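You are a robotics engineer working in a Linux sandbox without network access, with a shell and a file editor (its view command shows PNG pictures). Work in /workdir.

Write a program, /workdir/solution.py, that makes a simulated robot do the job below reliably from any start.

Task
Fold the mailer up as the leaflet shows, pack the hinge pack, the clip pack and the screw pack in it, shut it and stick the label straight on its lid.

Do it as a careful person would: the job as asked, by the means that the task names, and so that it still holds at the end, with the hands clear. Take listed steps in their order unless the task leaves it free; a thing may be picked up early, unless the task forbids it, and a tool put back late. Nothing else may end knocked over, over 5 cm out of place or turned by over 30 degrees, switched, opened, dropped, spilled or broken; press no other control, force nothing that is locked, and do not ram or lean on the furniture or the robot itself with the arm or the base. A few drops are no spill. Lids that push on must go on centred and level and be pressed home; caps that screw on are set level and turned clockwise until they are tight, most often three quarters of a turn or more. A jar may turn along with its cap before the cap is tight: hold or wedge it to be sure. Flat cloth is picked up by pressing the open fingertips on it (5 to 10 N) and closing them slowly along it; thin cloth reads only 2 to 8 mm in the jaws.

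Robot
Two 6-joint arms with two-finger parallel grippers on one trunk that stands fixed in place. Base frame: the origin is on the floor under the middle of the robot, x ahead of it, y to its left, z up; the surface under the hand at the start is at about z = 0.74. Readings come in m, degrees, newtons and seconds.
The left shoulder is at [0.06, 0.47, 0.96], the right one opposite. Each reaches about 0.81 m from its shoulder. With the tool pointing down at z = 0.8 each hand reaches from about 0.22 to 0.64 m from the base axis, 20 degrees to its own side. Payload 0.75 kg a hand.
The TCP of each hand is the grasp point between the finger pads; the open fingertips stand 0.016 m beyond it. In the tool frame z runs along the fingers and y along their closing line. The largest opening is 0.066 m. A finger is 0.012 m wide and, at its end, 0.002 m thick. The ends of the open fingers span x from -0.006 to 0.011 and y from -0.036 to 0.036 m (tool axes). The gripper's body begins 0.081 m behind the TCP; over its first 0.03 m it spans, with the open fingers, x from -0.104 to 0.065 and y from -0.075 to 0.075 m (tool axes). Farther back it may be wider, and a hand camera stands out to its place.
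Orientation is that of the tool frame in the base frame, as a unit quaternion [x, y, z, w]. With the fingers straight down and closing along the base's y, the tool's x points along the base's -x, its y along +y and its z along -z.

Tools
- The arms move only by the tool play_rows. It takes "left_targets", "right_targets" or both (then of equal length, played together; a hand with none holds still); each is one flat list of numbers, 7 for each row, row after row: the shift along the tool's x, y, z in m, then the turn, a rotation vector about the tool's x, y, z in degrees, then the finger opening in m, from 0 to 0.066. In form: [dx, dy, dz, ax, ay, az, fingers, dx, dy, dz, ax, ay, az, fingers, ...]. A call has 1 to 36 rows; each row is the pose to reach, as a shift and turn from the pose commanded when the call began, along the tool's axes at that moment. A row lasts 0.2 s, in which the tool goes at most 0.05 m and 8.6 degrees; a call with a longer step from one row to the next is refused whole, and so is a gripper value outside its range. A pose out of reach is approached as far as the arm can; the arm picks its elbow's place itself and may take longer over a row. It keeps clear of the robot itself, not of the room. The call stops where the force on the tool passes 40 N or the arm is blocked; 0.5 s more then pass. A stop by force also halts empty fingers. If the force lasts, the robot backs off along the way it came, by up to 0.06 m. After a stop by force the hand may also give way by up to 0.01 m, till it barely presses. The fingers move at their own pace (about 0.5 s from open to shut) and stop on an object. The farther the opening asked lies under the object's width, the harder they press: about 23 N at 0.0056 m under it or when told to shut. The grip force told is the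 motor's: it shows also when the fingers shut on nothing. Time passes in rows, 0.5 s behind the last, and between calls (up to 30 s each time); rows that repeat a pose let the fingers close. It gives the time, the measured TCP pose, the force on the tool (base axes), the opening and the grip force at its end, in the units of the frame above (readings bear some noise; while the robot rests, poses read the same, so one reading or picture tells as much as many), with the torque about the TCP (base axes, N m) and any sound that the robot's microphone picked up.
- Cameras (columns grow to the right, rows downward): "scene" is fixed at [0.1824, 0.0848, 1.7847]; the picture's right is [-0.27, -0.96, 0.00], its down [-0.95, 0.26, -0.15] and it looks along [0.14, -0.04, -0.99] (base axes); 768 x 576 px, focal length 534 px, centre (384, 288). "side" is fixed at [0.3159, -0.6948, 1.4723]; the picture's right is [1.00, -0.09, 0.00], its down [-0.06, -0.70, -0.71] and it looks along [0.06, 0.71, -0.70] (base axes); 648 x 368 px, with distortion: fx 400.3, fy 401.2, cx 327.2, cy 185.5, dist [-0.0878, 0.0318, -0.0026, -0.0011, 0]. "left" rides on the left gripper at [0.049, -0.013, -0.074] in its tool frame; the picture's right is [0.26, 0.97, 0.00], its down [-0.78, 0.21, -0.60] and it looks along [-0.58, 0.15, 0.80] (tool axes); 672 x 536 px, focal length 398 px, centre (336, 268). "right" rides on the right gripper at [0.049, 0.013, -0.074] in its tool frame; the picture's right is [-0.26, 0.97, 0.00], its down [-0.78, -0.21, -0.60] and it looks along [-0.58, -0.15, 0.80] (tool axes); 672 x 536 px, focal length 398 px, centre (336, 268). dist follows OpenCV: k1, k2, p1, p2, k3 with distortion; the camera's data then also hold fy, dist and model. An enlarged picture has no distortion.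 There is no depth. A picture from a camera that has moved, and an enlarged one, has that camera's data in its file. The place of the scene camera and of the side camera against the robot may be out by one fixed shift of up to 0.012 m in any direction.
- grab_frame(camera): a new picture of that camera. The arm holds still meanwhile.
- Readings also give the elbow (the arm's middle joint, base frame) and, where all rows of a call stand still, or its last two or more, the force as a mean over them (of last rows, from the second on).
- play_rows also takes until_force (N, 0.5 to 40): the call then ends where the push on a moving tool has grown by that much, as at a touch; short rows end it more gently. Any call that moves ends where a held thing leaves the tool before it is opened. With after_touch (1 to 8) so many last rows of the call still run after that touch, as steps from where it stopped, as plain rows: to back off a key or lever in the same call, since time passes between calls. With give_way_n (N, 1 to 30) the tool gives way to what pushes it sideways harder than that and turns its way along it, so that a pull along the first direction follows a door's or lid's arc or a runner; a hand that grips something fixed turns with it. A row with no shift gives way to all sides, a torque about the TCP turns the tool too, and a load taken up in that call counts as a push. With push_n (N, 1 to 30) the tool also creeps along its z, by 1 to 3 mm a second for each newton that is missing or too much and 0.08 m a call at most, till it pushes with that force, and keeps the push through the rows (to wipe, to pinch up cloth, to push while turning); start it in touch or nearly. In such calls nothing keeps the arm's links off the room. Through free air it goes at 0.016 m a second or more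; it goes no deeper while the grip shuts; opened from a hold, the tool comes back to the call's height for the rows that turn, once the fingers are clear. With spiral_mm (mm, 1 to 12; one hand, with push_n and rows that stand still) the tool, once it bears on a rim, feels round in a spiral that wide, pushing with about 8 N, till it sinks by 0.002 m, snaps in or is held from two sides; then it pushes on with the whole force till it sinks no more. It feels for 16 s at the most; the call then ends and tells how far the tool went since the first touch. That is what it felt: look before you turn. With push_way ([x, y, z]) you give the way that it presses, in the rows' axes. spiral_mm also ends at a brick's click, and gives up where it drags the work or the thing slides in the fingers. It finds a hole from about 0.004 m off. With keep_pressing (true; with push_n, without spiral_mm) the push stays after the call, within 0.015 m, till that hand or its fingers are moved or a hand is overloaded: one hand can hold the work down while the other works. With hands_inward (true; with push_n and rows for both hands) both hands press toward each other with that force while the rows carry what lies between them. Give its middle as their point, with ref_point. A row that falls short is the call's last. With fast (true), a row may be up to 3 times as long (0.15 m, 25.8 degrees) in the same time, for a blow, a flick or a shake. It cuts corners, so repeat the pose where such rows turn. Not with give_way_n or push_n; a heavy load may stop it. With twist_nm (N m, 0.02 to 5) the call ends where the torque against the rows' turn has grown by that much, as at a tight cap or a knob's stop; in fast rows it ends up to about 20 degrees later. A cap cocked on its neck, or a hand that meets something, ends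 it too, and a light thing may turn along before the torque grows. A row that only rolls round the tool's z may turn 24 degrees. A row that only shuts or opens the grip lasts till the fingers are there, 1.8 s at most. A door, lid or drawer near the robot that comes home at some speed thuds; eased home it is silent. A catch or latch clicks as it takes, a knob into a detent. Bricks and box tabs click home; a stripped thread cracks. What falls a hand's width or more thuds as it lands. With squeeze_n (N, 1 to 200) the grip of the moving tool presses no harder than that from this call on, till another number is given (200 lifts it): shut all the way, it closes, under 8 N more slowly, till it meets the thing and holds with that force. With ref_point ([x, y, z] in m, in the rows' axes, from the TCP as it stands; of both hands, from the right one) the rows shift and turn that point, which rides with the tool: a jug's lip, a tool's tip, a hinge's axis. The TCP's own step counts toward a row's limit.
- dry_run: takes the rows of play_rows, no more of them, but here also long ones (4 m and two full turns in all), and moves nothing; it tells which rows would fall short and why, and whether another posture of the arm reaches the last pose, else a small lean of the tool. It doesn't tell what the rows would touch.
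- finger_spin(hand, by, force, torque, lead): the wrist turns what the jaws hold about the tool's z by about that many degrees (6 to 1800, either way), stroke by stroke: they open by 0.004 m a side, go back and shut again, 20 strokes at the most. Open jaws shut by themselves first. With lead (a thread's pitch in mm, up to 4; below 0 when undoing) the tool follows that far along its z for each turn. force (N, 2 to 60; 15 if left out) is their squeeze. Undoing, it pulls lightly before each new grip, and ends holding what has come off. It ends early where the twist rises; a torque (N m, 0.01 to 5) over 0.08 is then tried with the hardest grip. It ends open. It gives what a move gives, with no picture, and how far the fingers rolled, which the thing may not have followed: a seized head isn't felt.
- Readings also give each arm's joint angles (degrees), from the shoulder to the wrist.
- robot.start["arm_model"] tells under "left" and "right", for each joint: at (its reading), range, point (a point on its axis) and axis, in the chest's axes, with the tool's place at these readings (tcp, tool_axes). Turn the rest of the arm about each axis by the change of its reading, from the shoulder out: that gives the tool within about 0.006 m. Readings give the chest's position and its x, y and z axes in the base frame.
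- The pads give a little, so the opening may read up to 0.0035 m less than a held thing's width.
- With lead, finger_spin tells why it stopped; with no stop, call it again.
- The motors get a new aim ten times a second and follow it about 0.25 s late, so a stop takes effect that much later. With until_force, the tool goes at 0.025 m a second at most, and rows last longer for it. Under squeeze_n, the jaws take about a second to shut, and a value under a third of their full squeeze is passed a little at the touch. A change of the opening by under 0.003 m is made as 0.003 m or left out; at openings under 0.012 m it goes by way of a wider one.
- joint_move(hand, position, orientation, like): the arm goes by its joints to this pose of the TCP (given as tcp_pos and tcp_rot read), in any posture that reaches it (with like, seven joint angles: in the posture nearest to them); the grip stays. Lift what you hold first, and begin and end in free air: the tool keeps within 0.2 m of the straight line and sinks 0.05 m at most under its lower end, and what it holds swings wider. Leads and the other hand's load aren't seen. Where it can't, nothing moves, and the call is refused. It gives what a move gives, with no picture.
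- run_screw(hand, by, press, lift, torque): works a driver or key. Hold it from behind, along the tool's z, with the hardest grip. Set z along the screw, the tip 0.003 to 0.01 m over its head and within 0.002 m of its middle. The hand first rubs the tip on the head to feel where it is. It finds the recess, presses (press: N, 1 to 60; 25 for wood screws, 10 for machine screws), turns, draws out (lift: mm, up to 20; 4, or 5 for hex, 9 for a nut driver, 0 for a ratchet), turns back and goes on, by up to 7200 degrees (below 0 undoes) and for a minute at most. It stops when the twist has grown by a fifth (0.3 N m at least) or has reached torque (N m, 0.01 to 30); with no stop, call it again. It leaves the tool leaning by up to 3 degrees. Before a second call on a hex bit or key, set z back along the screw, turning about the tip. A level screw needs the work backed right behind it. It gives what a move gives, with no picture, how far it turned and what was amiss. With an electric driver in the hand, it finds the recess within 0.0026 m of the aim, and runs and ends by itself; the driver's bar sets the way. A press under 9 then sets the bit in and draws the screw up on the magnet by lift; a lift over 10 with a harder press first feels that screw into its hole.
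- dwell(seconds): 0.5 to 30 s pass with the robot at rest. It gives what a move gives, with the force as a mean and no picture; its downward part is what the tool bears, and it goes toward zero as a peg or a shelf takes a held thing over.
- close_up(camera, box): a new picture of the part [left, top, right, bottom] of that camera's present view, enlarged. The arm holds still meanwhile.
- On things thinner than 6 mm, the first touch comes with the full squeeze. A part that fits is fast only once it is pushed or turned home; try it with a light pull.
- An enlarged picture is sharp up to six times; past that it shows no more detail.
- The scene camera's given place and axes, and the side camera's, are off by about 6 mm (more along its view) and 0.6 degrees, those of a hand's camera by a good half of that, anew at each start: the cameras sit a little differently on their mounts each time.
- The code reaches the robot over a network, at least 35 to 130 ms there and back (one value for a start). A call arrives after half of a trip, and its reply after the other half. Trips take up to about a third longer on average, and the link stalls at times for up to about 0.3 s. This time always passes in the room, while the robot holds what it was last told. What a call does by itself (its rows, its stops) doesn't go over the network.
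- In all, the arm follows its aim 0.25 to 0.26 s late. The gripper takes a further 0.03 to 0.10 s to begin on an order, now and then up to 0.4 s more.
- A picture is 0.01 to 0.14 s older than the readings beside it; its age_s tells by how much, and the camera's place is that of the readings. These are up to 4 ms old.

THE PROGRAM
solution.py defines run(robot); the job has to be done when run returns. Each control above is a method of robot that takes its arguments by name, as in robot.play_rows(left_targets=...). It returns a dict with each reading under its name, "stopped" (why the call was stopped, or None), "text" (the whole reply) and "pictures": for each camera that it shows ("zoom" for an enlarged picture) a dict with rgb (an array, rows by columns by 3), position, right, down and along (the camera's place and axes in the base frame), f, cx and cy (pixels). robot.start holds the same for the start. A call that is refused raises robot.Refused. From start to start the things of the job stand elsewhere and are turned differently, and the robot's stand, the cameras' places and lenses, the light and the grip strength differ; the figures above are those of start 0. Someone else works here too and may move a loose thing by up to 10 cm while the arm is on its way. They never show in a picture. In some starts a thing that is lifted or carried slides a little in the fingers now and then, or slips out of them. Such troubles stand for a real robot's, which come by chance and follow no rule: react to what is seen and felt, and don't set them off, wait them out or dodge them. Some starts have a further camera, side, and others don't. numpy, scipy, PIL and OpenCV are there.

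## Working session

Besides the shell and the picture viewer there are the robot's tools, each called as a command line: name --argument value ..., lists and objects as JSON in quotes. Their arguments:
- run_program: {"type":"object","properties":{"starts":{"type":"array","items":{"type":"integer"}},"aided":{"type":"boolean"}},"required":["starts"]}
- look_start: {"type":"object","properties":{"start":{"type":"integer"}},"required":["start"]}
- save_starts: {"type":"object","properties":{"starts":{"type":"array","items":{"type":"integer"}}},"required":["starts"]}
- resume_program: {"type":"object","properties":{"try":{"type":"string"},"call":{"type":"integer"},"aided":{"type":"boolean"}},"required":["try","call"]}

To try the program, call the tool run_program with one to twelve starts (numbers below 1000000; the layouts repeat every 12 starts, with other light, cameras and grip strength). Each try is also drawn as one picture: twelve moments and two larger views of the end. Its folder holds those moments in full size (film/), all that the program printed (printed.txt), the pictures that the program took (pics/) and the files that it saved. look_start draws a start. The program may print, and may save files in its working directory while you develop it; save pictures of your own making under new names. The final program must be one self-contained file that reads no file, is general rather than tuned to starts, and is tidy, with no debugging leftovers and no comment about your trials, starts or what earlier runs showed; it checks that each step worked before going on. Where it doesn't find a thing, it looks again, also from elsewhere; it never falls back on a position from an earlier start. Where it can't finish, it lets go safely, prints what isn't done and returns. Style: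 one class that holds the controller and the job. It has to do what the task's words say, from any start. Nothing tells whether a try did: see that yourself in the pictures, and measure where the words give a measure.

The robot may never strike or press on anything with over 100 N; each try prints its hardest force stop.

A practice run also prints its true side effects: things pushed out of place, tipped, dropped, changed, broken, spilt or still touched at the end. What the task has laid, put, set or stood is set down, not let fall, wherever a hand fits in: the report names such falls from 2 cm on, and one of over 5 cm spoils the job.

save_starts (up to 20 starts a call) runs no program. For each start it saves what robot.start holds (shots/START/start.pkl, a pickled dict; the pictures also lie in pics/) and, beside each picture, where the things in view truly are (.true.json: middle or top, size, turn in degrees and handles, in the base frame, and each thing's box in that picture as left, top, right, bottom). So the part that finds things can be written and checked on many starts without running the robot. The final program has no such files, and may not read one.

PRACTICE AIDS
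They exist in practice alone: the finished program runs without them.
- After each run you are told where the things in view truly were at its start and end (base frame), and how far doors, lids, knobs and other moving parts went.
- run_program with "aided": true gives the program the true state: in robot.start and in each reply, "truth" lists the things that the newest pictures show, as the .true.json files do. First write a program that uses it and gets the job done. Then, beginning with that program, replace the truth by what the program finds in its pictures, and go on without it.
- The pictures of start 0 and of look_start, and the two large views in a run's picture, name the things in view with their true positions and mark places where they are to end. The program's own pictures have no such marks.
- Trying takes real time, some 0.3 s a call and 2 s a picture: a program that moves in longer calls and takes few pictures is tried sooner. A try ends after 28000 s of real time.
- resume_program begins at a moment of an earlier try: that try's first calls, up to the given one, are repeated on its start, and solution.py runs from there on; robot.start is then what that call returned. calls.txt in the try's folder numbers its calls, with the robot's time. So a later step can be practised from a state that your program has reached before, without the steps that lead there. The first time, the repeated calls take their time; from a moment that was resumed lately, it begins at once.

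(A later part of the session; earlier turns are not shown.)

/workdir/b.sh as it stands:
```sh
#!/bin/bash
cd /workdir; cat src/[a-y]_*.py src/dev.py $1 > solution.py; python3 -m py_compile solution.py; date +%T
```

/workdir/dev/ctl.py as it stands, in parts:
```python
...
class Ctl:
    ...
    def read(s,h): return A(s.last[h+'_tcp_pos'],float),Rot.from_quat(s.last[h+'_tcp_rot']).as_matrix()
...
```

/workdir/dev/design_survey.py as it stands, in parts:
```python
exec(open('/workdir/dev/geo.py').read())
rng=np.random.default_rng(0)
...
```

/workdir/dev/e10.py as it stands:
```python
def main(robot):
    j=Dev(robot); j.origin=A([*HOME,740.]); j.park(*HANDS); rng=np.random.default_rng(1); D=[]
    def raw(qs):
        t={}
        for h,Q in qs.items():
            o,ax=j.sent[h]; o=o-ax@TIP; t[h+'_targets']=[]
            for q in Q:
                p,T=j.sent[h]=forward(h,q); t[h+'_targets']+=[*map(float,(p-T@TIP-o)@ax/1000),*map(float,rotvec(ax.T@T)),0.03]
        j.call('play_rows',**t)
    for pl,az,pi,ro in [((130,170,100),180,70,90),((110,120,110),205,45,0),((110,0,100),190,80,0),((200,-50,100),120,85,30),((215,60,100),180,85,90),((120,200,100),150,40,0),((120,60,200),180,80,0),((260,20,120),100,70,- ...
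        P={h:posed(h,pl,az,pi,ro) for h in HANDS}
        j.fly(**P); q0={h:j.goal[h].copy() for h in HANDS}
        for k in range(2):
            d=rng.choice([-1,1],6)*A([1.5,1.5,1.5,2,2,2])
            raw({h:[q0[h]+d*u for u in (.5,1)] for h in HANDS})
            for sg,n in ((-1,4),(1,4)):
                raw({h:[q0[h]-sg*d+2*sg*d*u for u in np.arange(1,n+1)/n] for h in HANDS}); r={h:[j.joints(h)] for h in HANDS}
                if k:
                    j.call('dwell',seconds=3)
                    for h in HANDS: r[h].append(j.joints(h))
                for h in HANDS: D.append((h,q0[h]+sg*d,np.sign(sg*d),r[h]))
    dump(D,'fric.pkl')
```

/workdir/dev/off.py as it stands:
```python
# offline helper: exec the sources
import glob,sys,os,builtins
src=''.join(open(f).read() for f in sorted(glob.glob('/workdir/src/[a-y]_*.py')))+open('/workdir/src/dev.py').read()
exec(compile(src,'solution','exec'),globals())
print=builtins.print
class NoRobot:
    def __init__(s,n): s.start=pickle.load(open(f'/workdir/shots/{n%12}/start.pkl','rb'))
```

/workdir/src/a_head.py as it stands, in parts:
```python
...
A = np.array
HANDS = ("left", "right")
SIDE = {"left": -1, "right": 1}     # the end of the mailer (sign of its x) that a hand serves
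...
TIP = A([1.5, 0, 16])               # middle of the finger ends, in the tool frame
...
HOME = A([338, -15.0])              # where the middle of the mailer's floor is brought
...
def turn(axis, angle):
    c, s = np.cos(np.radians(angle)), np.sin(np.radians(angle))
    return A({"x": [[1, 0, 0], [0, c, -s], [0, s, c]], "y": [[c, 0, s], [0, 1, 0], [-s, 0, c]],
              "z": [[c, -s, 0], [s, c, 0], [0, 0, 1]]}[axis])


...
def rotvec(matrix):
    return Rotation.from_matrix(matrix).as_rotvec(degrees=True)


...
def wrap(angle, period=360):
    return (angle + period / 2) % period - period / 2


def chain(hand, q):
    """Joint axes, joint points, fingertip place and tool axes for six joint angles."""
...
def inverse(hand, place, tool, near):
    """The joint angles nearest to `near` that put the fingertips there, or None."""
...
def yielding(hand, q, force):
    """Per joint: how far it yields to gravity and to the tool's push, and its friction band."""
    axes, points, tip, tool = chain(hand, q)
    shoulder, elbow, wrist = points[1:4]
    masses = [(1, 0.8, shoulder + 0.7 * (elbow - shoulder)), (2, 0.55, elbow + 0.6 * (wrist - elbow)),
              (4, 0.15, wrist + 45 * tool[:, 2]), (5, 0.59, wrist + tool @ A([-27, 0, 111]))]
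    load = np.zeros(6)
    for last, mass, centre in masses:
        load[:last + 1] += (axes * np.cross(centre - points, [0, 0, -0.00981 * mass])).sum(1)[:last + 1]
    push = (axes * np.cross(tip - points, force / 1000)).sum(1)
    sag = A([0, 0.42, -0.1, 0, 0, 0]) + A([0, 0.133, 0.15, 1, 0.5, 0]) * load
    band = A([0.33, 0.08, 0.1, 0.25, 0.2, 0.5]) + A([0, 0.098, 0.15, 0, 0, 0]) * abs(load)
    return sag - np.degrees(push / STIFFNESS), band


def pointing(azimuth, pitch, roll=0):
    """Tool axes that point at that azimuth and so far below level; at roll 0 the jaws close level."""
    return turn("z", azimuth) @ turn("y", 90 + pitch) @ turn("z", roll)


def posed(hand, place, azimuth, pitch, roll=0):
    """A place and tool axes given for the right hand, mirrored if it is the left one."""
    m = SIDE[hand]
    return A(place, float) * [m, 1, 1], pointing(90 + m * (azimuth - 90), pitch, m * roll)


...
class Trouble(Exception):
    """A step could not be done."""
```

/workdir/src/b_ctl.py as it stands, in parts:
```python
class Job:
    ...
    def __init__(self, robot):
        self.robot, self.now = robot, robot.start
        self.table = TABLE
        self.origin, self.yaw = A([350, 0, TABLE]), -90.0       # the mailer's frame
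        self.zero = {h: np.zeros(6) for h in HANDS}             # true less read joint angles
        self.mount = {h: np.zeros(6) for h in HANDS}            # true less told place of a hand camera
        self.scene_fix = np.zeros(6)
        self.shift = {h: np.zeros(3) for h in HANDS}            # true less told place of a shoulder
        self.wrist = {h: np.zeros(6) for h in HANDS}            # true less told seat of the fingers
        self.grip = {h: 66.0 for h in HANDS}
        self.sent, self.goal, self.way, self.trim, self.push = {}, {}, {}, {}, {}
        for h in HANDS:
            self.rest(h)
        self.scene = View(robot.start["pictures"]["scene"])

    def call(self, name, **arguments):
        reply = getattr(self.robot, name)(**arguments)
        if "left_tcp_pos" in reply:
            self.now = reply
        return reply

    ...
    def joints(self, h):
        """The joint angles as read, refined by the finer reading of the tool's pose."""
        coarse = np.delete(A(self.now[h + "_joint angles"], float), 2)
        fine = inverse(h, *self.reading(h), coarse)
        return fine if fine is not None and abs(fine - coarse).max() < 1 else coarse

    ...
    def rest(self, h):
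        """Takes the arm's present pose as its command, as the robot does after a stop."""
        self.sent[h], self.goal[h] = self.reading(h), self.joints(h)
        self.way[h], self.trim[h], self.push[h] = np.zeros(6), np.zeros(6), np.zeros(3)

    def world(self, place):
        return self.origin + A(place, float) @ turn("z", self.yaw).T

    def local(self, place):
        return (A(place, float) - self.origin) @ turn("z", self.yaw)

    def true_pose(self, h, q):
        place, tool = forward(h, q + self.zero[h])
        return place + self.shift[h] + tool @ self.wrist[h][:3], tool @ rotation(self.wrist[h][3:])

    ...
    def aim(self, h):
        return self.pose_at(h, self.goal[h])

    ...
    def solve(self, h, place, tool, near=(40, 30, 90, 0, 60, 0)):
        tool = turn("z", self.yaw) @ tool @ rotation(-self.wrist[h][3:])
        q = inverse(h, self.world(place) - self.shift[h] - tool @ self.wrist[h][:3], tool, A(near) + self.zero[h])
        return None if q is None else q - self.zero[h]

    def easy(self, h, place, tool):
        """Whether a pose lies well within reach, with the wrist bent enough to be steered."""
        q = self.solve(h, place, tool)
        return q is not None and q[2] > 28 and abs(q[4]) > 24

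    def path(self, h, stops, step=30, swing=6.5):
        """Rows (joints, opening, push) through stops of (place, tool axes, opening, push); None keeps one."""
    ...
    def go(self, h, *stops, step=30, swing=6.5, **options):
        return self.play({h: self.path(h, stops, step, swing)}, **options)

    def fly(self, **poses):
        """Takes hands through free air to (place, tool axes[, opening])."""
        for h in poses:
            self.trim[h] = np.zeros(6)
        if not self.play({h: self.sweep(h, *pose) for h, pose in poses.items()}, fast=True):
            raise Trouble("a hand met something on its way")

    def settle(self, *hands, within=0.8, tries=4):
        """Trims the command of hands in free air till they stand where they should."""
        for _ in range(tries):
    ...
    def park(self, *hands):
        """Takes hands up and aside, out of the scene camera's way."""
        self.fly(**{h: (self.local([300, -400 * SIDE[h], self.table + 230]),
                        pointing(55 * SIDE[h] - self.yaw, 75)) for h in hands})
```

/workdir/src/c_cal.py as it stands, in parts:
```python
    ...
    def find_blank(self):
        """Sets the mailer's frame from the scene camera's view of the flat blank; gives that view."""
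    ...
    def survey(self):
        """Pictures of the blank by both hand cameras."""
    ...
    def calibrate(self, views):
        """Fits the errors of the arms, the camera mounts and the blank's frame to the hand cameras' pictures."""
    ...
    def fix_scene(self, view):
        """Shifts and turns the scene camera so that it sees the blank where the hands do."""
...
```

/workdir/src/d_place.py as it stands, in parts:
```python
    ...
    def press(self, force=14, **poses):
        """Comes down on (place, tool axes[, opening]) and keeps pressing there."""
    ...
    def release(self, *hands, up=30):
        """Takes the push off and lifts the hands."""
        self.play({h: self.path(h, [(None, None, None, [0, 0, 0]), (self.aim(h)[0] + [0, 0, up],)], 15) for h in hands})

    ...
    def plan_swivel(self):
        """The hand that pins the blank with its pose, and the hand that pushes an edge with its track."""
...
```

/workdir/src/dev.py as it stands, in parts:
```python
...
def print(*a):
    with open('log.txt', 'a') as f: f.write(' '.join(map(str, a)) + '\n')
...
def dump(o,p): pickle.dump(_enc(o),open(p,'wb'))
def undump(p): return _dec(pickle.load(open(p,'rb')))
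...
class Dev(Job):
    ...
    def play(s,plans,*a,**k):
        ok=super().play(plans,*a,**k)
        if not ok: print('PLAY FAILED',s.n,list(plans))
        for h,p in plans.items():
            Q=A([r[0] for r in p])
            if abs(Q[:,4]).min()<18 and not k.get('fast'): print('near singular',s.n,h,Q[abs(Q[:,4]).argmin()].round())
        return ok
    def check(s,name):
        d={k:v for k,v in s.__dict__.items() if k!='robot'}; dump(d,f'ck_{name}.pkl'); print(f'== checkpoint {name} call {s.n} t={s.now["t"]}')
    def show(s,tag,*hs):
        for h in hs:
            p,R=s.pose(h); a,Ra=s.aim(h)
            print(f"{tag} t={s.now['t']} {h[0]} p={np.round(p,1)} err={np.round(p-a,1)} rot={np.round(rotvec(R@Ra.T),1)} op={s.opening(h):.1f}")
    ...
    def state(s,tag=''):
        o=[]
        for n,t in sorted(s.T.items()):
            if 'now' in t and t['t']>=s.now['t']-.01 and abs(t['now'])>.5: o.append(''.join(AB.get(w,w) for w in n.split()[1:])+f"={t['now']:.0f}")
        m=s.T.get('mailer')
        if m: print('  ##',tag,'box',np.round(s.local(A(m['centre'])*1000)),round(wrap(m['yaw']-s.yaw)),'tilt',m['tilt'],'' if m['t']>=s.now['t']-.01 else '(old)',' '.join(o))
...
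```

```bash
cd /workdir && cat > dev/fr.py <<'E'
exec(open('/workdir/dev/geo.py').read())
def load(h,q):
    axes, points, tip, tool = chain(h, q); shoulder, elbow, wrist = points[1:4]; L=np.zeros(6)
    for last,mass,c in [(1, 0.8, shoulder + 0.7 * (elbow - shoulder)), (2, 0.55, elbow + 0.6 * (wrist - elbow)),(4, 0.15, wrist + 45 * tool[:, 2]), (5, 0.59, wrist + tool @ A([-27, 0, 111]))]:
        L[:last + 1] += (axes * np.cross(c - points, [0, 0, -0.00981 * mass])).sum(1)[:last + 1]
    return L
for f in sorted(glob.glob('runs/019*/fric.pkl')):
    D=undump(f); print(f, open(f.replace('fric.pkl','log.txt')).read()[:300] if os.path.exists(f.replace('fric.pkl','log.txt')) else '')
    for h in HANDS:
        R=[d for d in D if d[0]==h]; Q=A([d[1] for d in R]); S=A([d[2] for d in R]); E=A([d[3][0]-d[1] for d in R]); L=A([load(h,q) for q in Q])
        M=A([yielding(h,q,np.zeros(3)) for q in Q]); out=[]
        for k in range(6):
            X=np.c_[np.ones(len(Q)),L[:,k],-S[:,k],-S[:,k]*abs(L[:,k])]; use=[0,1,2,3] if k in (1,2) else [0,1,2] if k in (3,4) else [0,2]
            c=np.linalg.lstsq(X[:,use],E[:,k],rcond=None)[0]; out.append(f"{np.round(c,3)} {np.std(X[:,use]@c-E[:,k]):.2f}/{np.sqrt(np.mean((M[:,0,k]-S[:,k]*M[:,1,k]-E[:,k])**2)):.2f}")
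        print(' ',h[0],' | '.join(out))
        C=A([(d[3][1]-d[3][0])*d[2] for d in R if len(d[3])>1]); print('      creep',C.mean(0),'band',(-E*S).mean(0),'load',L.mean(0))
E
python3 dev/fr.py
```

```text
runs/019_start0/fric.pkl 
  l [0.03 0.3 ] 0.12/0.12 | [-0.58  0.16  0.23  0.08] 0.13/0.83 | [ 0.2  -0.12  0.45 -0.02] 0.22/0.56 | [-0.59 -0.26  0.24] 0.26/0.55 | [0.12 0.44 0.15] 0.19/0.23 | [0.33 0.38] 0.30/0.45
      creep [0.04 0.11 0.13 0.1  0.09 0.02] band [0.3  0.71 0.39 0.23 0.16 0.38] load [ 0.    6.2   2.93 -0.14  0.11  0.  ]
  r [-0.04  0.22] 0.12/0.16 | [-1.1   0.21  0.05  0.1 ] 0.12/1.07 | [ 0.94 -0.3   1.19 -0.26] 0.21/0.38 | [ 0.5  -0.1   0.23] 0.34/0.77 | [ 0.14 -0.88  0.22] 0.28/0.37 | [-0.24  0.41] 0.30/0.39
      creep [0.02 0.09 0.15 0.07 0.02 0.1 ] band [0.22 0.64 0.43 0.23 0.21 0.41] load [ 0.    5.9   2.87 -0.15  0.1   0.  ]
runs/019_start11/fric.pkl 
  l [-0.01  0.33] 0.11/0.11 | [-0.5   0.14  0.05  0.1 ] 0.11/0.88 | [ 0.55 -0.24 -0.13  0.21] 0.21/0.54 | [-0.6  -0.44  0.2 ] 0.23/0.54 | [0.12 0.07 0.15] 0.17/0.20 | [0.29 0.36] 0.23/0.40
      creep [0.06 0.09 0.13 0.07 0.1  0.06] band [0.32 0.68 0.46 0.2  0.15 0.36] load [ 0.    6.2   2.93 -0.14  0.11  0.  ]
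  r [0.   0.28] 0.12/0.13 | [-0.81  0.17  0.11  0.1 ] 0.12/1.01 | [ 0.16 -0.04  0.52 -0.02] 0.20/0.37 | [0.45 0.08 0.22] 0.30/0.68 | [ 0.07 -0.85  0.2 ] 0.20/0.32 | [-0.19  0.37] 0.28/0.36
      creep [0.04 0.09 0.14 0.05 0.08 0.1 ] band [0.28 0.66 0.47 0.22 0.19 0.37] load [ 0.    5.9   2.87 -0.15  0.1   0.  ]
runs/019_start17/fric.pkl 
  l [0.04 0.33] 0.10/0.11 | [-0.94  0.21  0.16  0.1 ] 0.09/0.87 | [ 0.49 -0.19 -0.07  0.21] 0.19/0.47 | [-0.1  -0.06  0.16] 0.26/0.35 | [ 0.07 -0.24  0.2 ] 0.20/0.23 | [0.1  0.27] 0.26/0.36
      creep [0.05 0.1  0.19 0.05 0.1  0.01] band [0.32 0.73 0.55 0.16 0.19 0.27] load [ 0.    6.2   2.93 -0.14  0.11  0.  ]
  r [-0.02  0.25] 0.12/0.14 | [-1.12  0.22  0.25  0.08] 0.13/1.04 | [ 0.44 -0.12  0.39  0.02] 0.19/0.33 | [0.55 0.23 0.24] 0.28/0.73 | [ 0.12 -1.18  0.18] 0.24/0.39 | [-0.28  0.28] 0.29/0.46
      creep [0.04 0.06 0.09 0.1  0.02 0.07] band [0.25 0.69 0.44 0.24 0.16 0.28] load [ 0.    5.9   2.87 -0.15  0.1   0.  ]
runs/019_start4/fric.pkl 
  l [0.05 0.29] 0.09/0.11 | [-0.72  0.19  0.04  0.1 ] 0.11/0.78 | [ 0.09 -0.11 -0.44  0.34] 0.19/0.61 | [-0.15  0.14  0.22] 0.31/0.35 | [ 0.16 -0.03  0.1 ] 0.19/0.26 | [0.18 0.4 ] 0.33/0.39
      creep [0.04 0.08 0.21 0.04 0.1  0.09] band [0.29 0.68 0.55 0.22 0.1  0.4 ] load [ 0.    6.2   2.93 -0.14  0.11  0.  ]
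  r [-0.02  0.28] 0.09/0.11 | [-1.16  0.2   0.09  0.11] 0.11/1.17 | [-0.04  0.09 -0.22  0.27] 0.18/0.22 | [0.47 0.05 0.14] 0.25/0.69 | [ 0.05 -1.07  0.14] 0.24/0.39 | [-0.11  0.3 ] 0.27/0.35
      creep [0.04 0.1  0.16 0.   0.02 0.12] band [0.28 0.72 0.57 0.15 0.12 0.3 ] load [ 0.    5.9   2.87 -0.15  0.1   0.  ]
```

```bash
cd /workdir && python3 - <<'E'
s=open('src/b_ctl.py').read()
s=s.replace('''        self.sent, self.goal, self.way, self.trim, self.push = {}, {}, {}, {}, {}
''','''        self.sent, self.goal, self.way, self.trim, self.push = {}, {}, {}, {}, {}
        self.adrift = set()                                     # hands whose command is not exactly known
''')
s=s.replace('''        self.way[h], self.trim[h], self.push[h] = np.zeros(6), np.zeros(6), np.zeros(3)

''','''        self.way[h], self.trim[h], self.push[h] = np.zeros(6), np.zeros(6), np.zeros(3)
        self.adrift.add(h)

    def anchor(self, h):
        """Rows are relative; in free air, this gives the hand the command that it is thought to have."""
        place, tool = self.sent[h]
        self.call("joint_move", hand=h, position=((place - tool @ TIP) / 1000).tolist(),
                  orientation=Rotation.from_matrix(tool).as_quat().tolist(), like=np.insert(self.goal[h], 2, 0).tolist())
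        self.adrift.discard(h)

''')
s=s.replace('''            raise Trouble("a hand met something on its way")
''','''            raise Trouble("a hand met something on its way")
        for h in self.adrift & set(poses):
            self.anchor(h)
''')
open('src/b_ctl.py','w').write(s)
E
sed -i 's/019\*/020*/' dev/fr.py; ./b.sh dev/e10.py
```

```text
06:14:42
```

run_program --starts '[0,17]' --aided true

```text
start 0: the program ran to its end; ended at 138 s after 75 calls; force stops 0; side effects: none; picture: runs/020_start0/film.png
truly, at the start (base frame, m): mailer middle [0.317, 0.055, 0.741], turned -78.0 degrees; hinge pack middle [0.272, 0.342, 0.748], turned -142.0 degrees; mailer inside top [0.321, 0.055, 0.743], turned -78.0 degrees; clip pack middle [0.572, 0.273, 0.748], turned -105.0 degrees; screw pack middle [0.392, 0.307, 0.748], turned 17.0 degrees; label middle [0.462, -0.352, 0.815], turned -79.0 degrees; mailer right outer wall middle [0.343, -0.069, 0.741], turned to -0.0 degrees (shut 90.0, open 0.0); mailer right wall top middle [0.35, -0.099, 0.741], turned to 0.0 degrees (shut 90.0, open 0.0); mailer left back ear middle [0.371, 0.187, 0.741], turned to 0.0 degrees (shut 90.0, open 0.0); mailer right back ear middle [0.42, -0.045, 0.741], turned to 0.0 degrees (shut 90.0, open 0.0); mailer left lid wing middle [0.454, 0.193, 0.741], turned to 0.0 degrees (shut 90.0, open 0.0); mailer right inner wall middle [0.356, -0.128, 0.741], turned to 0.0 degrees (shut 90.0, open 0.0); mailer right front ear middle [0.263, -0.078, 0.741], turned to -0.0 degrees (shut 90.0, open 0.0); mailer left inner wall middle [0.278, 0.238, 0.741], turned to 0.0 degrees (shut 90.0, open 0.0); mailer left wall top middle [0.284, 0.208, 0.741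], turned to 0.0 degrees (shut 90.0, open 0.0); mailer left outer wall middle [0.291, 0.178, 0.741], turned to -0.0 degrees (shut 90.0, open 0.0)
truly, at the end (base frame, m): mailer middle [0.317, 0.055, 0.741], turned -78.0 degrees; hinge pack middle [0.272, 0.342, 0.748], turned -142.0 degrees; mailer inside top [0.321, 0.055, 0.743], turned -78.0 degrees; clip pack middle [0.572, 0.273, 0.748], turned -105.0 degrees; screw pack middle [0.392, 0.307, 0.748], turned 17.0 degrees; label middle [0.462, -0.352, 0.815], turned -79.0 degrees; mailer left inner wall middle [0.278, 0.238, 0.741], turned to 0.0 degrees (shut 90.0, open 0.0); mailer left wall top middle [0.284, 0.208, 0.741], turned to 0.0 degrees (shut 90.0, open 0.0); mailer left back ear middle [0.371, 0.187, 0.741], turned to 0.0 degrees (shut 90.0, open 0.0); mailer left outer wall middle [0.291, 0.178, 0.741], turned to -0.0 degrees (shut 90.0, open 0.0); mailer left lid wing middle [0.454, 0.193, 0.741], turned to 0.0 degrees (shut 90.0, open 0.0); mailer left front ear middle [0.214, 0.154, 0.741], turned to -0.0 degrees (shut 90.0, open 0.0); mailer right inner wall middle [0.356, -0.128, 0.741], turned to 0.0 degrees (shut 90.0, open 0.0); label feeder middle [0.501, -0.344, 0.777], turned -79.0 degrees; mailer right wall top middle [0.35, -0.099, 0.741], turned to 0.0 degrees (shut 90.0, open 0.0); mailer back wall middle [0.397, 0.072, 0.741], turned to -0.0 degrees (shut 90.0, open 0.0)
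truly, parts that move: mailer right outer wall turns from 90 (shut) to 0 (open) degrees: -0 at the start, -0 to -0 on the way, -0 at the end; mailer right wall top turns from 90 (shut) to 0 (open) degrees: 0 at the start, 0 to 0 on the way, 0 at the end; mailer left back ear turns from 90 (shut) to 0 (open) degrees: 0 at the start, 0 to 0 on the way, 0 at the end; mailer right back ear turns from 90 (shut) to 0 (open) degrees: 0 at the start, 0 to 0 on the way, 0 at the end; mailer left lid wing turns from 90 (shut) to 0 (open) degrees: 0 at the start, 0 to 0 on the way, 0 at the end; mailer right inner wall turns from 90 (shut) to 0 (open) degrees: 0 at the start, 0 to 0 on the way, 0 at the end; mailer right front ear turns from 90 (shut) to 0 (open) degrees: -0 at the start, -0 to -0 on the way, -0 at the end; mailer left inner wall turns from 90 (shut) to 0 (open) degrees: 0 at the start, 0 to 0 on the way, 0 at the end

start 17: the program ran to its end; ended at 142 s after 75 calls; force stops 0; side effects: none; picture: runs/020_start17/film.png
truly, at the start (base frame, m): mailer middle [0.425, -0.042, 0.741], turned 75.0 degrees; hinge pack middle [0.348, 0.477, 0.748], turned 92.0 degrees; mailer inside top [0.421, -0.041, 0.743], turned 75.0 degrees; clip pack middle [0.49, 0.266, 0.748], turned -87.0 degrees; screw pack middle [0.505, 0.356, 0.748], turned -62.0 degrees; label middle [0.528, -0.341, 0.815], turned -76.0 degrees; mailer left back ear middle [0.317, -0.136, 0.741], turned to 0.0 degrees (shut 90.0, open 0.0); mailer back wall middle [0.346, -0.021, 0.741], turned to -0.0 degrees (shut 90.0, open 0.0); mailer right back ear middle [0.378, 0.093, 0.741], turned to 0.0 degrees (shut 90.0, open 0.0); mailer right lid wing middle [0.296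, 0.103, 0.741], turned to 0.0 degrees (shut 90.0, open 0.0); mailer left outer wall middle [0.393, -0.164, 0.741], turned to -0.0 degrees (shut 90.0, open 0.0); mailer right inner wall middle [0.474, 0.139, 0.741], turned to 0.0 degrees (shut 90.0, open 0.0); mailer left lid wing middle [0.241, -0.104, 0.741], turned to 0.0 degrees (shut 90.0, open 0.0); mailer left wall top middle [0.385, -0.194, 0.741], turned to 0.0 degrees (shut 90.0, open 0.0); mailer right wall top middle [0.466, 0.109, 0.741], turned to 0.0 degrees (shut 90.0, open 0.0); mailer lid middle [0.269, 0.0, 0.741], turned to -0.0 degrees (shut 90.0, open 0.0)
truly, at the end (base frame, m): mailer middle [0.425, -0.042, 0.741], turned 75.0 degrees; hinge pack middle [0.348, 0.477, 0.748], turned 92.0 degrees; mailer inside top [0.421, -0.041, 0.743], turned 75.0 degrees; clip pack middle [0.49, 0.266, 0.748], turned -87.0 degrees; screw pack middle [0.505, 0.356, 0.748], turned -62.0 degrees; label middle [0.528, -0.341, 0.815], turned -76.0 degrees; mailer left inner wall middle [0.377, -0.223, 0.741], turned to 0.0 degrees (shut 90.0, open 0.0); mailer left wall top middle [0.385, -0.194, 0.741], turned to 0.0 degrees (shut 90.0, open 0.0); mailer left outer wall middle [0.393, -0.164, 0.741], turned to -0.0 degrees (shut 90.0, open 0.0); mailer left back ear middle [0.317, -0.136, 0.741], turned to 0.0 degrees (shut 90.0, open 0.0); mailer right lid wing middle [0.296, 0.103, 0.741], turned to 0.0 degrees (shut 90.0, open 0.0); mailer right back ear middle [0.378, 0.093, 0.741], turned to 0.0 degrees (shut 90.0, open 0.0); mailer left front ear middle [0.472, -0.177, 0.741], turned to -0.0 degrees (shut 90.0, open 0.0); mailer right inner wall middle [0.474, 0.139, 0.741], turned to 0.0 degrees (shut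 90.0, open 0.0); mailer right wall top middle [0.466, 0.109, 0.741], turned to 0.0 degrees (shut 90.0, open 0.0); mailer left lid wing middle [0.241, -0.104, 0.741], turned to 0.0 degrees (shut 90.0, open 0.0)
truly, parts that move: mailer left back ear turns from 90 (shut) to 0 (open) degrees: 0 at the start, 0 to 0 on the way, 0 at the end; mailer back wall turns from 90 (shut) to 0 (open) degrees: -0 at the start, -0 to -0 on the way, -0 at the end; mailer right back ear turns from 90 (shut) to 0 (open) degrees: 0 at the start, 0 to 0 on the way, 0 at the end; mailer right lid wing turns from 90 (shut) to 0 (open) degrees: 0 at the start, 0 to 0 on the way, 0 at the end; mailer left outer wall turns from 90 (shut) to 0 (open) degrees: -0 at the start, -0 to -0 on the way, -0 at the end; mailer right inner wall turns from 90 (shut) to 0 (open) degrees: 0 at the start, 0 to 0 on the way, 0 at the end; mailer left lid wing turns from 90 (shut) to 0 (open) degrees: 0 at the start, 0 to 0 on the way, 0 at the end; mailer left wall top turns from 90 (shut) to 0 (open) degrees: 0 at the start, 0 to 0 on the way, 0 at the end
```

```bash
cd /workdir && python3 dev/fr.py
```

```text
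runs/020_start0/fric.pkl 
  l [-0.    0.28] 0.09/0.10 | [0.04 0.16 0.27 0.07] 0.11/0.22 | [0.05 0.18 0.2  0.06] 0.19/0.35 | [-0.01  0.3   0.18] 0.20/0.27 | [-0.01  0.33  0.15] 0.22/0.23 | [-0.05  0.27] 0.27/0.35
      creep [0.05 0.07 0.07 0.13 0.03 0.03] band [0.28 0.72 0.37 0.19 0.16 0.27] load [ 0.    6.2   2.93 -0.14  0.11  0.  ]
  r [-0.01  0.26] 0.10/0.13 | [-0.07  0.19  0.12  0.1 ] 0.12/0.22 | [-0.08  0.19 -0.56  0.37] 0.18/0.25 | [-0.09  0.04  0.22] 0.27/0.33 | [0.01 0.27 0.21] 0.20/0.21 | [-0.01  0.38] 0.25/0.27
      creep [0.05 0.1  0.15 0.03 0.13 0.04] band [0.26 0.67 0.49 0.22 0.22 0.38] load [ 0.    5.9   2.87 -0.15  0.1   0.  ]
runs/020_start17/fric.pkl 
  l [-0.03  0.29] 0.08/0.09 | [0.05 0.17 0.21 0.08] 0.09/0.17 | [-0.18  0.25  0.1   0.14] 0.13/0.24 | [0.04 0.64 0.15] 0.20/0.26 | [-0.02  0.06  0.17] 0.15/0.18 | [-0.1   0.22] 0.24/0.38
      creep [0.05 0.09 0.11 0.09 0.04 0.02] band [0.29 0.72 0.53 0.16 0.17 0.22] load [ 0.    6.2   2.93 -0.14  0.11  0.  ]
  r [-0.02  0.24] 0.08/0.12 | [0.   0.17 0.06 0.11] 0.11/0.21 | [-0.03  0.19  0.68 -0.1 ] 0.18/0.28 | [0.05 0.36 0.2 ] 0.22/0.30 | [-0.03  0.36  0.14] 0.18/0.20 | [-0.08  0.3 ] 0.25/0.33
      creep [0.05 0.09 0.16 0.09 0.02 0.05] band [0.24 0.68 0.41 0.2  0.15 0.3 ] load [ 0.    5.9   2.87 -0.15  0.1   0.  ]
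```

```bash
cd /workdir && cat >> dev/fr.py <<'E'
R=[d for f in sorted(glob.glob('runs/020*/fric.pkl')) for d in undump(f)]
Q=A([d[1] for d in R]); S=A([d[2] for d in R]); E=A([d[3][0]-d[1] for d in R]); L=A([load(d[0],d[1]) for d in R])
for k in range(6):
    for X in (np.c_[L[:,k],-S[:,k],-S[:,k]*abs(L[:,k])],np.c_[L[:,k],-S[:,k]]):
        c=np.linalg.lstsq(X,E[:,k],rcond=None)[0]; print(k,np.round(c,4).tolist(),np.std(X@c-E[:,k]).round(3),end='   ')
    print()
E
python3 dev/fr.py | tail -6
```

```text
0 [0.0, 0.2673, 0.0] 0.093   0 [0.0, 0.2673] 0.093   
1 [0.1747, 0.1548, 0.0911] 0.11   1 [0.1737, 0.7064] 0.155   
2 [0.1823, 0.122, 0.1116] 0.189   2 [0.1838, 0.4455] 0.191   
3 [0.3261, 0.1489, 0.2052] 0.228   3 [0.3356, 0.1869] 0.23   
4 [0.2211, 0.1705, 0.0026] 0.195   4 [0.2213, 0.171] 0.195   
5 [-0.8736, 0.3182, -1.4271] 0.257   5 [-0.7848, 0.292] 0.258   
```

```bash
cd /workdir && python3 - <<'E'
s=open('src/a_head.py').read()
a=s.index('    sag = A([0, 0.42'); b=s.index('    return sag -')
s=s[:a]+'''    sag = A([0, 0.175, 0.183, 0.35, 0.22, 0]) * load
    band = A([0.27, 0.155, 0.122, 0.17, 0.17, 0.29]) + A([0, 0.091, 0.112, 0, 0, 0]) * abs(load)
'''+s[b:]
open('src/a_head.py','w').write(s)
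s=open('src/dev.py').read()
s=s.replace('''        ok=super().play(plans,*a,**k)
''','''        ok=super().play(plans,*a,**k)
        if ok:
            with open('wrench.pk','ab') as f:
                for h in plans: pickle.dump((h,inverse(h,*s.sent[h],s.goal[h]),s.joints(h),s.now[h+'_wrist_force'],s.now[h+'_wrist_torque']),f)
''')
open('src/dev.py','w').write(s)
E
cat > dev/e9.py <<'E'
def main(robot):
    j=Dev(robot); j.park(*HANDS); j.find_blank(); views=j.survey(); v=j.find_blank(); dump((views,j.origin,j.yaw,j.T),'views1.pkl')
    print(j.calibrate(views),[round(float(np.median(e)),2) for e in j.fit_error if len(e)]); j.fix_scene(v); j.state('cal')
    j.check('cal')
    def moved(tag):
        o,y=j.origin,j.yaw; j.park(*HANDS); j.find_blank(); print(tag,'moved',(j.origin-o)@turn('z',y),wrap(j.yaw-y),j.origin,j.yaw)
    for h,pitch,F,d in (('right',75,6,(0,-30,0)),('left',75,12,(0,30,0)),('right',50,8,(-30,0,0)),('left',50,14,(30,0,0))):
        R=pointing(55*SIDE[h]-j.yaw,pitch); d=A(d)@turn('z',j.yaw); p=A([0,55,3.])
        if not j.easy(h,p,R): print('hard',j.solve(h,p,R))
        j.press(F,**{h:(p,R)}); j.show('down',h); j.go(h,(j.aim(h)[0]+d,),step=8); j.show('drag',h); j.release(h); moved(f'{h} {pitch} {F} {d}')
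    pinner,pin,pusher,track,tool=j.plan_swivel(); print(pinner,pin[0],pusher,track[[1,-1]],tool[:,2])
    j.press(5,**{pinner:pin,pusher:(track[0],tool)}); j.show('down',*HANDS)
    z=j.aim(pusher)[0]-track[0]
    for p in track[1::2]:
        j.go(pusher,(p+z,),step=12); j.show('push',pusher)
    j.release(*HANDS); moved('swivel')
E
./b.sh dev/e9.py
```

```text
06:16:50
```

run_program --starts '[0,5]' --aided true

```text
start 0: the program ran to its end; ended at 119 s after 96 calls; force stops 0; side effects: none; picture: runs/021_start0/film.png
truly, at the start (base frame, m): mailer middle [0.317, 0.055, 0.741], turned -78.0 degrees; hinge pack middle [0.272, 0.342, 0.748], turned -142.0 degrees; mailer inside top [0.321, 0.055, 0.743], turned -78.0 degrees; clip pack middle [0.572, 0.273, 0.748], turned -105.0 degrees; screw pack middle [0.392, 0.307, 0.748], turned 17.0 degrees; label middle [0.462, -0.352, 0.815], turned -79.0 degrees; mailer right outer wall middle [0.343, -0.069, 0.741], turned to -0.0 degrees (shut 90.0, open 0.0); mailer right wall top middle [0.35, -0.099, 0.741], turned to 0.0 degrees (shut 90.0, open 0.0); mailer left back ear middle [0.371, 0.187, 0.741], turned to 0.0 degrees (shut 90.0, open 0.0); mailer right back ear middle [0.42, -0.045, 0.741], turned to 0.0 degrees (shut 90.0, open 0.0); mailer left lid wing middle [0.454, 0.193, 0.741], turned to 0.0 degrees (shut 90.0, open 0.0); mailer right inner wall middle [0.356, -0.128, 0.741], turned to 0.0 degrees (shut 90.0, open 0.0); mailer right front ear middle [0.263, -0.078, 0.741], turned to -0.0 degrees (shut 90.0, open 0.0); mailer left inner wall middle [0.278, 0.238, 0.741], turned to 0.0 degrees (shut 90.0, open 0.0); mailer left wall top middle [0.284, 0.208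, 0.741], turned to 0.0 degrees (shut 90.0, open 0.0); mailer left outer wall middle [0.291, 0.178, 0.741], turned to -0.0 degrees (shut 90.0, open 0.0)
truly, at the end (base frame, m): mailer middle [0.331, -0.013, 0.742], turned -60.0 degrees; hinge pack middle [0.272, 0.342, 0.748], turned -142.0 degrees; mailer inside top [0.334, -0.011, 0.743], turned -60.0 degrees; clip pack middle [0.572, 0.273, 0.748], turned -105.0 degrees; screw pack middle [0.392, 0.307, 0.748], turned 17.0 degrees; label middle [0.462, -0.352, 0.815], turned -79.0 degrees; label feeder middle [0.501, -0.344, 0.777], turned -79.0 degrees; mailer right front ear middle [0.32, -0.156, 0.742], turned to 0.0 degrees (shut 90.0, open 0.0); mailer left inner wall middle [0.238, 0.149, 0.742], turned to 0.0 degrees (shut 90.0, open 0.0); mailer right inner wall middle [0.424, -0.176, 0.742], turned to 0.0 degrees (shut 90.0, open 0.0); mailer left lid wing middle [0.419, 0.16, 0.742], turned to 0.0 degrees (shut 90.0, open 0.0); mailer left back ear middle [0.342, 0.129, 0.742], turned to 0.0 degrees (shut 90.0, open 0.0); mailer right wall top middle [0.409, -0.149, 0.742], turned to 0.0 degrees (shut 90.0, open 0.0); mailer left wall top middle [0.253, 0.123, 0.742], turned to -0.0 degrees (shut 90.0, open 0.0); mailer right outer wall middle [0.394, -0.123, 0.742], turned to 0.0 degrees (shut 90.0, open 0.0); mailer left outer wall middle [0.268, 0.096, 0.742], turned to 0.0 degrees (shut 90.0, open 0.0)
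truly, parts that move: mailer right outer wall turns from 90 (shut) to 0 (open) degrees: -0 at the start, -0 to 0.1 on the way, 0 at the end; mailer right wall top turns from 90 (shut) to 0 (open) degrees: 0 at the start, 0 to 0 on the way, 0 at the end; mailer left back ear turns from 90 (shut) to 0 (open) degrees: 0 at the start, 0 to 0 on the way, 0 at the end; mailer right back ear turns from 90 (shut) to 0 (open) degrees: 0 at the start, 0 to 0 on the way, 0 at the end; mailer left lid wing turns from 90 (shut) to 0 (open) degrees: 0 at the start, 0 to 0 on the way, 0 at the end; mailer right inner wall turns from 90 (shut) to 0 (open) degrees: 0 at the start, 0 to 0 on the way, 0 at the end; mailer right front ear turns from 90 (shut) to 0 (open) degrees: -0 at the start, -0 to -0 on the way, 0 at the end; mailer left inner wall turns from 90 (shut) to 0 (open) degrees: 0 at the start, 0 to 0 on the way, 0 at the end

start 5: the program ran to its end; ended at 110 s after 86 calls; force stops 0; side effects: none; picture: runs/021_start5/film.png
truly, at the start (base frame, m): mailer middle [0.425, -0.042, 0.741], turned 75.0 degrees; hinge pack middle [0.348, 0.477, 0.748], turned 92.0 degrees; mailer inside top [0.421, -0.041, 0.743], turned 75.0 degrees; clip pack middle [0.49, 0.266, 0.748], turned -87.0 degrees; screw pack middle [0.505, 0.356, 0.748], turned -62.0 degrees; label middle [0.528, -0.341, 0.815], turned -76.0 degrees; mailer left back ear middle [0.317, -0.136, 0.741], turned to 0.0 degrees (shut 90.0, open 0.0); mailer back wall middle [0.346, -0.021, 0.741], turned to -0.0 degrees (shut 90.0, open 0.0); mailer left outer wall middle [0.393, -0.164, 0.741], turned to -0.0 degrees (shut 90.0, open 0.0); mailer left lid wing middle [0.241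, -0.104, 0.741], turned to 0.0 degrees (shut 90.0, open 0.0); mailer left wall top middle [0.385, -0.194, 0.741], turned to 0.0 degrees (shut 90.0, open 0.0); mailer lid middle [0.269, 0.0, 0.741], turned to -0.0 degrees (shut 90.0, open 0.0); mailer left inner wall middle [0.377, -0.223, 0.741], turned to 0.0 degrees (shut 90.0, open 0.0); mailer right inner wall middle [0.474, 0.139, 0.741], turned to 0.0 degrees (shut 90.0, open 0.0); mailer left front ear middle [0.472, -0.177, 0.741], turned to -0.0 degrees (shut 90.0, open 0.0); mailer front wall middle [0.504, -0.063, 0.741], turned to 0.0 degrees (shut 90.0, open 0.0)
truly, at the end (base frame, m): mailer middle [0.426, -0.049, 0.742], turned 75.0 degrees; hinge pack middle [0.348, 0.477, 0.748], turned 92.0 degrees; mailer inside top [0.422, -0.048, 0.743], turned 75.0 degrees; clip pack middle [0.49, 0.266, 0.748], turned -87.0 degrees; screw pack middle [0.505, 0.356, 0.748], turned -62.0 degrees; label middle [0.528, -0.341, 0.815], turned -76.0 degrees; mailer right inner wall middle [0.476, 0.132, 0.742], turned to 0.0 degrees (shut 90.0, open 0.0); mailer right back ear middle [0.38, 0.087, 0.742], turned to 0.0 degrees (shut 90.0, open 0.0); mailer right wall top middle [0.467, 0.103, 0.742], turned to 0.0 degrees (shut 90.0, open 0.0); mailer right outer wall middle [0.459, 0.073, 0.742], turned to 0.0 degrees (shut 90.0, open 0.0); mailer back wall middle [0.347, -0.027, 0.742], turned to 0.0 degrees (shut 90.0, open 0.0); mailer right front ear middle [0.535, 0.045, 0.742], turned to 0.0 degrees (shut 90.0, open 0.0); mailer right lid wing middle [0.298, 0.098, 0.742], turned to 0.0 degrees (shut 90.0, open 0.0); mailer front wall middle [0.504, -0.07, 0.742], turned to -0.0 degrees (shut 90.0, open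 0.0); mailer lid middle [0.27, -0.006, 0.742], turned to -0.0 degrees (shut 90.0, open 0.0); mailer left outer wall middle [0.393, -0.17, 0.742], turned to 0.0 degrees (shut 90.0, open 0.0)
truly, parts that move: mailer left back ear turns from 90 (shut) to 0 (open) degrees: 0 at the start, 0 to 0 on the way, 0 at the end; mailer back wall turns from 90 (shut) to 0 (open) degrees: -0 at the start, -0 to -0 on the way, 0 at the end; mailer left outer wall turns from 90 (shut) to 0 (open) degrees: -0 at the start, -0 to -0 on the way, 0 at the end; mailer left lid wing turns from 90 (shut) to 0 (open) degrees: 0 at the start, 0 to 0 on the way, 0 at the end; mailer left wall top turns from 90 (shut) to 0 (open) degrees: 0 at the start, 0 to 0 on the way, 0 at the end; mailer lid turns from 90 (shut) to 0 (open) degrees: -0 at the start, -0 to -0 on the way, -0 at the end; mailer left inner wall turns from 90 (shut) to 0 (open) degrees: 0 at the start, 0 to 0 on the way, 0 at the end; mailer right inner wall turns from 90 (shut) to 0 (open) degrees: 0 at the start, 0 to 0 on the way, 0 at the end
```

```bash
cd /workdir && cat runs/021_start0/log.txt runs/021_start5/log.txt; cat > dev/kp.py <<'E'
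exec(open('/workdir/dev/geo.py').read())
R=[]
for f in glob.glob('runs/021*/wrench.pk'):
    f=open(f,'rb')
    try:
        while 1: R.append(pickle.load(f))
    except EOFError: pass
T=[];D=[];G=[]
for h,qc,q,F,M in R:
    if qc is None: continue
    ax,pt,tip,tool=chain(h,q); tcp=tip-tool@TIP
    T.append((ax*(np.cross((tcp-pt)/1000,F)+M)).sum(1)); D.append(np.radians(q-qc)); G.append(np.radians(yielding(h,q,np.zeros(3))[0]))
T,D,G=map(A,(T,D,G))
for k in range(6):
    X=np.c_[D[:,k],G[:,k],np.ones(len(D))]; c=np.linalg.lstsq(X,T[:,k],rcond=None)[0]; print(k,c,np.std(X@c-T[:,k]),np.std(T[:,k]))
E
python3 dev/kp.py
```

```text
True [0.27, 0.23, 0.27, 0.42, 0.34, 0.33, 0.78, 0.18, 0.46, 0.35, 0.27, 0.21, 0.18, 0.34, 0.54, 0.32]
  ## cal box [-0. -8.  2.] 0 tilt 0  
== checkpoint cal call 57 t=58.8
down t=67.7 r p=[-1.7 51.4  2.9] err=[-1.7 -3.6 -0.1] rot=[-0.1 -0.4  0.1] op=0.0
drag t=69.1 r p=[25.9 44.1  2.9] err=[-3.4 -4.4 -0.1] rot=[-0.2  0.3  0.5] op=0.0
right 75 6 [29.29 -6.47  0.  ] moved [20.2  -5.14  0.  ] 0.1306189336588659 [324.38  35.6  739.4 ] -77.40585817624361
down t=77.7 l p=[ 0.6 56.3  3.8] err=[0.6 1.3 0.8] rot=[ 0.4  0.1 -0.4] op=0.0
drag t=79.1 l p=[-27.6  55.1   3.8] err=[ 1.7 -6.5  0.8] rot=[ 0.1  0.3 -1.1] op=0.0
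left 75 12 [-29.28   6.54   0.  ] moved [-23.86  -0.08   0.  ] -0.13549710292033978 [319.1   58.87 739.4 ] -77.54135527916395
hard [ 61.42  49.2   82.18 -25.31  12.52  28.62]
near singular 73 right [ 61.  49.  82. -25.  13.  29.]
down t=88.0 r p=[-0.9 54.4  5. ] err=[-0.9 -0.6  2. ] rot=[-0.2  0.1 -0.5] op=0.0
near singular 74 right [ 65.  47.  86. -43.  12.  48.]
drag t=89.3 r p=[ 4.3 36.8  5.6] err=[10.8 11.1  2.6] rot=[-0.2 -0.  -1.8] op=0.0
near singular 75 right [ 65.  47.  86. -43.  12.  48.]
right 50 8 [ -6.47 -29.29   0.  ] moved [  1.33 -15.87   0.  ] 0.03783397466713723 [303.89  54.15 739.4 ] -77.50352130449681
hard [ 52.25  34.33 116.44  -3.03  -8.98   9.23]
near singular 80 left [ 52.  31. 117.  -5.  -7.  11.]
down t=98.6 l p=[ 4.1 50.5  6.4] err=[ 4.1 -4.5  3.4] rot=[ 0.2  0.1 -0.6] op=0.0
near singular 81 left [ 49.  36. 112. -20.  -7.  23.]
drag t=100.0 l p=[12.4 64.7  5.8] err=[  5.9 -19.6   2.8] rot=[ 0.5  1.2 -2.2] op=0.0
near singular 82 left [ 49.  31. 113. -38.  -3.  41.]
left 50 14 [ 6.49 29.29  0.  ] moved [10.48 28.67  0.  ] 0.026318960870696628 [334.15  50.12 739.4 ] -77.47720234362612
right [ 60. 200.   3.] left [[-188.     53.      0.  ]
 [-130.44  -16.44    0.  ]] [ 0.03  0.01 -1.  ]
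down t=109.5 l p=[-190.    68.3   -0.9] err=[-2.   0.3 -0.9] rot=[ 0.  -0.1  0.1] op=0.0
down t=109.5 r p=[ 52.6 197.3   4.1] err=[-7.4 -2.7  1.1] rot=[ 0.3 -0.3  0.8] op=0.0
push t=110.5 l p=[-191.    55.7   -0.9] err=[-3.   2.7 -0.9] rot=[ 0.1  0.3 -0.4] op=0.0
push t=111.5 l p=[-179.4   38.9   -0.4] err=[-3.7  4.9 -0.4] rot=[ 0.3  0.1 -0.1] op=0.0
push t=112.5 l p=[-166.1   20.3    0.3] err=[-4.1  4.3  0.3] rot=[ 0.3 -0.1 -0.1] op=0.0
push t=113.5 l p=[-152.4    5.8    0. ] err=[-5.5  6.6  0. ] rot=[0.3 0.3 0.6] op=0.0
push t=114.5 l p=[-145.7    0.2   -0.5] err=[-15.3  16.6  -0.5] rot=[0.3 1.1 1.6] op=0.0
swivel moved [60.8  -8.23  0.  ] 17.758852809581413 [339.3  -11.02 739.4 ] -59.718349534044705
True [0.36, 0.26, 0.14, 0.36, 0.28, 0.38, 0.28, 0.22, 0.33, 0.34, 0.4, 0.39, 0.19, 0.35, 0.52, 0.28]
  ## cal box [ 1. -3.  1.] 0 tilt 0  
== checkpoint cal call 57 t=60.2
down t=68.8 r p=[ 1.9 56.   2.9] err=[ 1.9  1.  -0.1] rot=[-0.  -0.2 -0.2] op=0.0
drag t=70.2 r p=[-27.9  51.2   3.6] err=[1.1 4.  0.6] rot=[0.5 0.1 0.2] op=0.0
right 75 6 [-28.99  -7.73   0.  ] moved [-16.08  -2.85   0.  ] 0.0497380640453855 [420.88 -58.71 739.91] 75.12709895286935
down t=79.2 l p=[-3.7 58.1  3.8] err=[-3.7  3.1  0.8] rot=[ 0.1  0.3 -0.1] op=0.0
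drag t=80.6 l p=[21.2 70.9  4.2] err=[-7.8  8.2  1.2] rot=[ 0.7  0.3 -0.2] op=0.0
left 75 12 [28.99  7.7   0.  ] moved [19.    9.16  0.  ] -0.20157470582117298 [416.9  -38.   739.91] 74.92552424704817
hard [ 56.37  38.39 107.     4.22  -6.33  -8.59]
near singular 73 right [ 56.  36. 107.   9.  -4. -13.]
down t=89.8 r p=[ 1.2 56.2  4.7] err=[1.2 1.2 1.7] rot=[ 0.3  0.  -0. ] op=0.0
near singular 74 right [ 57.  38. 108.   9.  -7. -13.]
drag t=91.2 r p=[-12.4  76.5   5. ] err=[-4.6 -7.4  2. ] rot=[ 0.5  0.5 -0.9] op=0.0
near singular 75 right [ 60.  32. 112.  40.  -6. -41.]
right 50 8 [-7.8  28.97  0.  ] moved [-8.19 16.23  0.  ] -0.46075691040940114 [399.09 -41.69 739.91] 74.46476733663877
hard [ 62.61  42.3   98.19  83.34  -5.02 -85.28]
near singular 80 left [ 63.  42.  98. -89.   4.  87.]
down t=100.5 l p=[-5.8 54.3  6.8] err=[-5.8 -0.7  3.8] rot=[0.2 0.8 0.3] op=0.0
near singular 81 left [ 59.  44.  94. -51.   2.  46.]
drag t=102.2 l p=[-8.8 41.8  6.3] err=[-16.9  15.7   3.3] rot=[-0.5 -0.2 -1.9] op=0.0
near singular 82 left [ 59.  44.  94. -51.   2.  46.]
left 50 14 [  8.03 -28.9    0.  ] moved [ -0.57 -24.95   0.  ] 0.26313421962271377 [422.98 -48.92 739.91] 74.72790155626149
right [80. 40.  3.] left [[188.    53.     0.  ]
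 [145.26 -47.03   0.  ]] [-0.02 -0.03 -1.  ]
TEXT 86 110.2 right hand out of reach, approached as far as the arm can: row 10 (row 10: the arm would meet the other arm; short by 0.019 m and 0.0 degrees)
PLAY FAILED 86 ['right', 'left']
Traceback (most recent call last):
  File "solution.py", line 775, in run
    try: main(robot)
         ~~~~^^^^^^^
  File "solution.py", line 788, in main
    j.press(5,**{pinner:pin,pusher:(track[0],tool)}); j.show('down',*HANDS)
    ~~~~~~~^^^^^^^^^^^^^^^^^^^^^^^^^^^^^^^^^^^^^^^^^
  File "solution.py", line 619, in press
    self.fly(**{h: (p[0] + [0, 0, 30], p[1], p[2] if len(p) > 2 else 0) for h, p in poses.items()})
    ~~~~~~~~^^^^^^^^^^^^^^^^^^^^^^^^^^^^^^^^^^^^^^^^^^^^^^^^^^^^^^^^^^^^^^^^^^^^^^^^^^^^^^^^^^^^^^^
  File "solution.py", line 392, in fly
    raise Trouble("a hand met something on its way")
<run_path>.Trouble: a hand met something on its way

0 [54.    0.    0.04] 0.5068423411247833 0.8245836421377265
1 [123.07 -80.8   -0.91] 1.8382262786029537 2.750793500506912
2 [ 99.99 114.07  -2.13] 1.3676052234836968 1.9502767375859351
3 [  0.08 -37.96  -0.04] 0.2648025742507599 0.2679937370044841
4 [  42.93 -281.13    0.21] 0.9964333371910284 1.0799465350876676
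5 [ 0.66  0.   -0.  ] 0.05910350057081896 0.061311819825174176
```

```bash
cd /workdir && cat > dev/e11.py <<'E'
import re
def main(robot):
    j=Dev(robot); j.origin=A([*HOME,740.]); j.park(*HANDS); rng=np.random.default_rng(1); D=[]
    for k in range(14):
        while 1:
            L=posed('left',(rng.uniform(20,90),rng.uniform(-40,100),110),rng.uniform(130,220),rng.uniform(45,90),rng.choice([0,0,90,-90,45,-45]))
            if j.easy('left',*L): break
        j.fly(left=(*L,rng.choice([0,66]))); n=0
        while n<14:
            R=pointing(rng.uniform(120,230),rng.uniform(35,90),rng.choice([0,0,90,-90,45,-45])); end=L[0]+[0,rng.uniform(-90,90),rng.uniform(-50,90)]; st=end+[250,0,0]
            if not all(j.easy('right',p,R) for p in (st,(st+end)/2,end+[40,0,0])): continue
            n+=1; o,ax=j.sent['right']; o=o-ax@TIP; rows=[]; P=[]; op=float(rng.choice([0,.066]))
            for u in np.linspace(0,1,36):
                p,T=j.world(st+(end-st)*u),turn('z',j.yaw)@R; P.append((p,T)); rows+=[*map(float,(p-T@TIP-o)@ax/1000),*map(float,rotvec(ax.T@T)),op]
            try: t=robot.dry_run(right_targets=rows)['text']
            except Exception as e: t=str(e)
            if len(D)<3: print(t[:700])
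            D.append((j.sent['left'],j.joints('left'),j.grip['left'],P,op*1000,t))
    dump(D,'dry.pkl')
E
./b.sh dev/e11.py
```

```text
06:19:38
```

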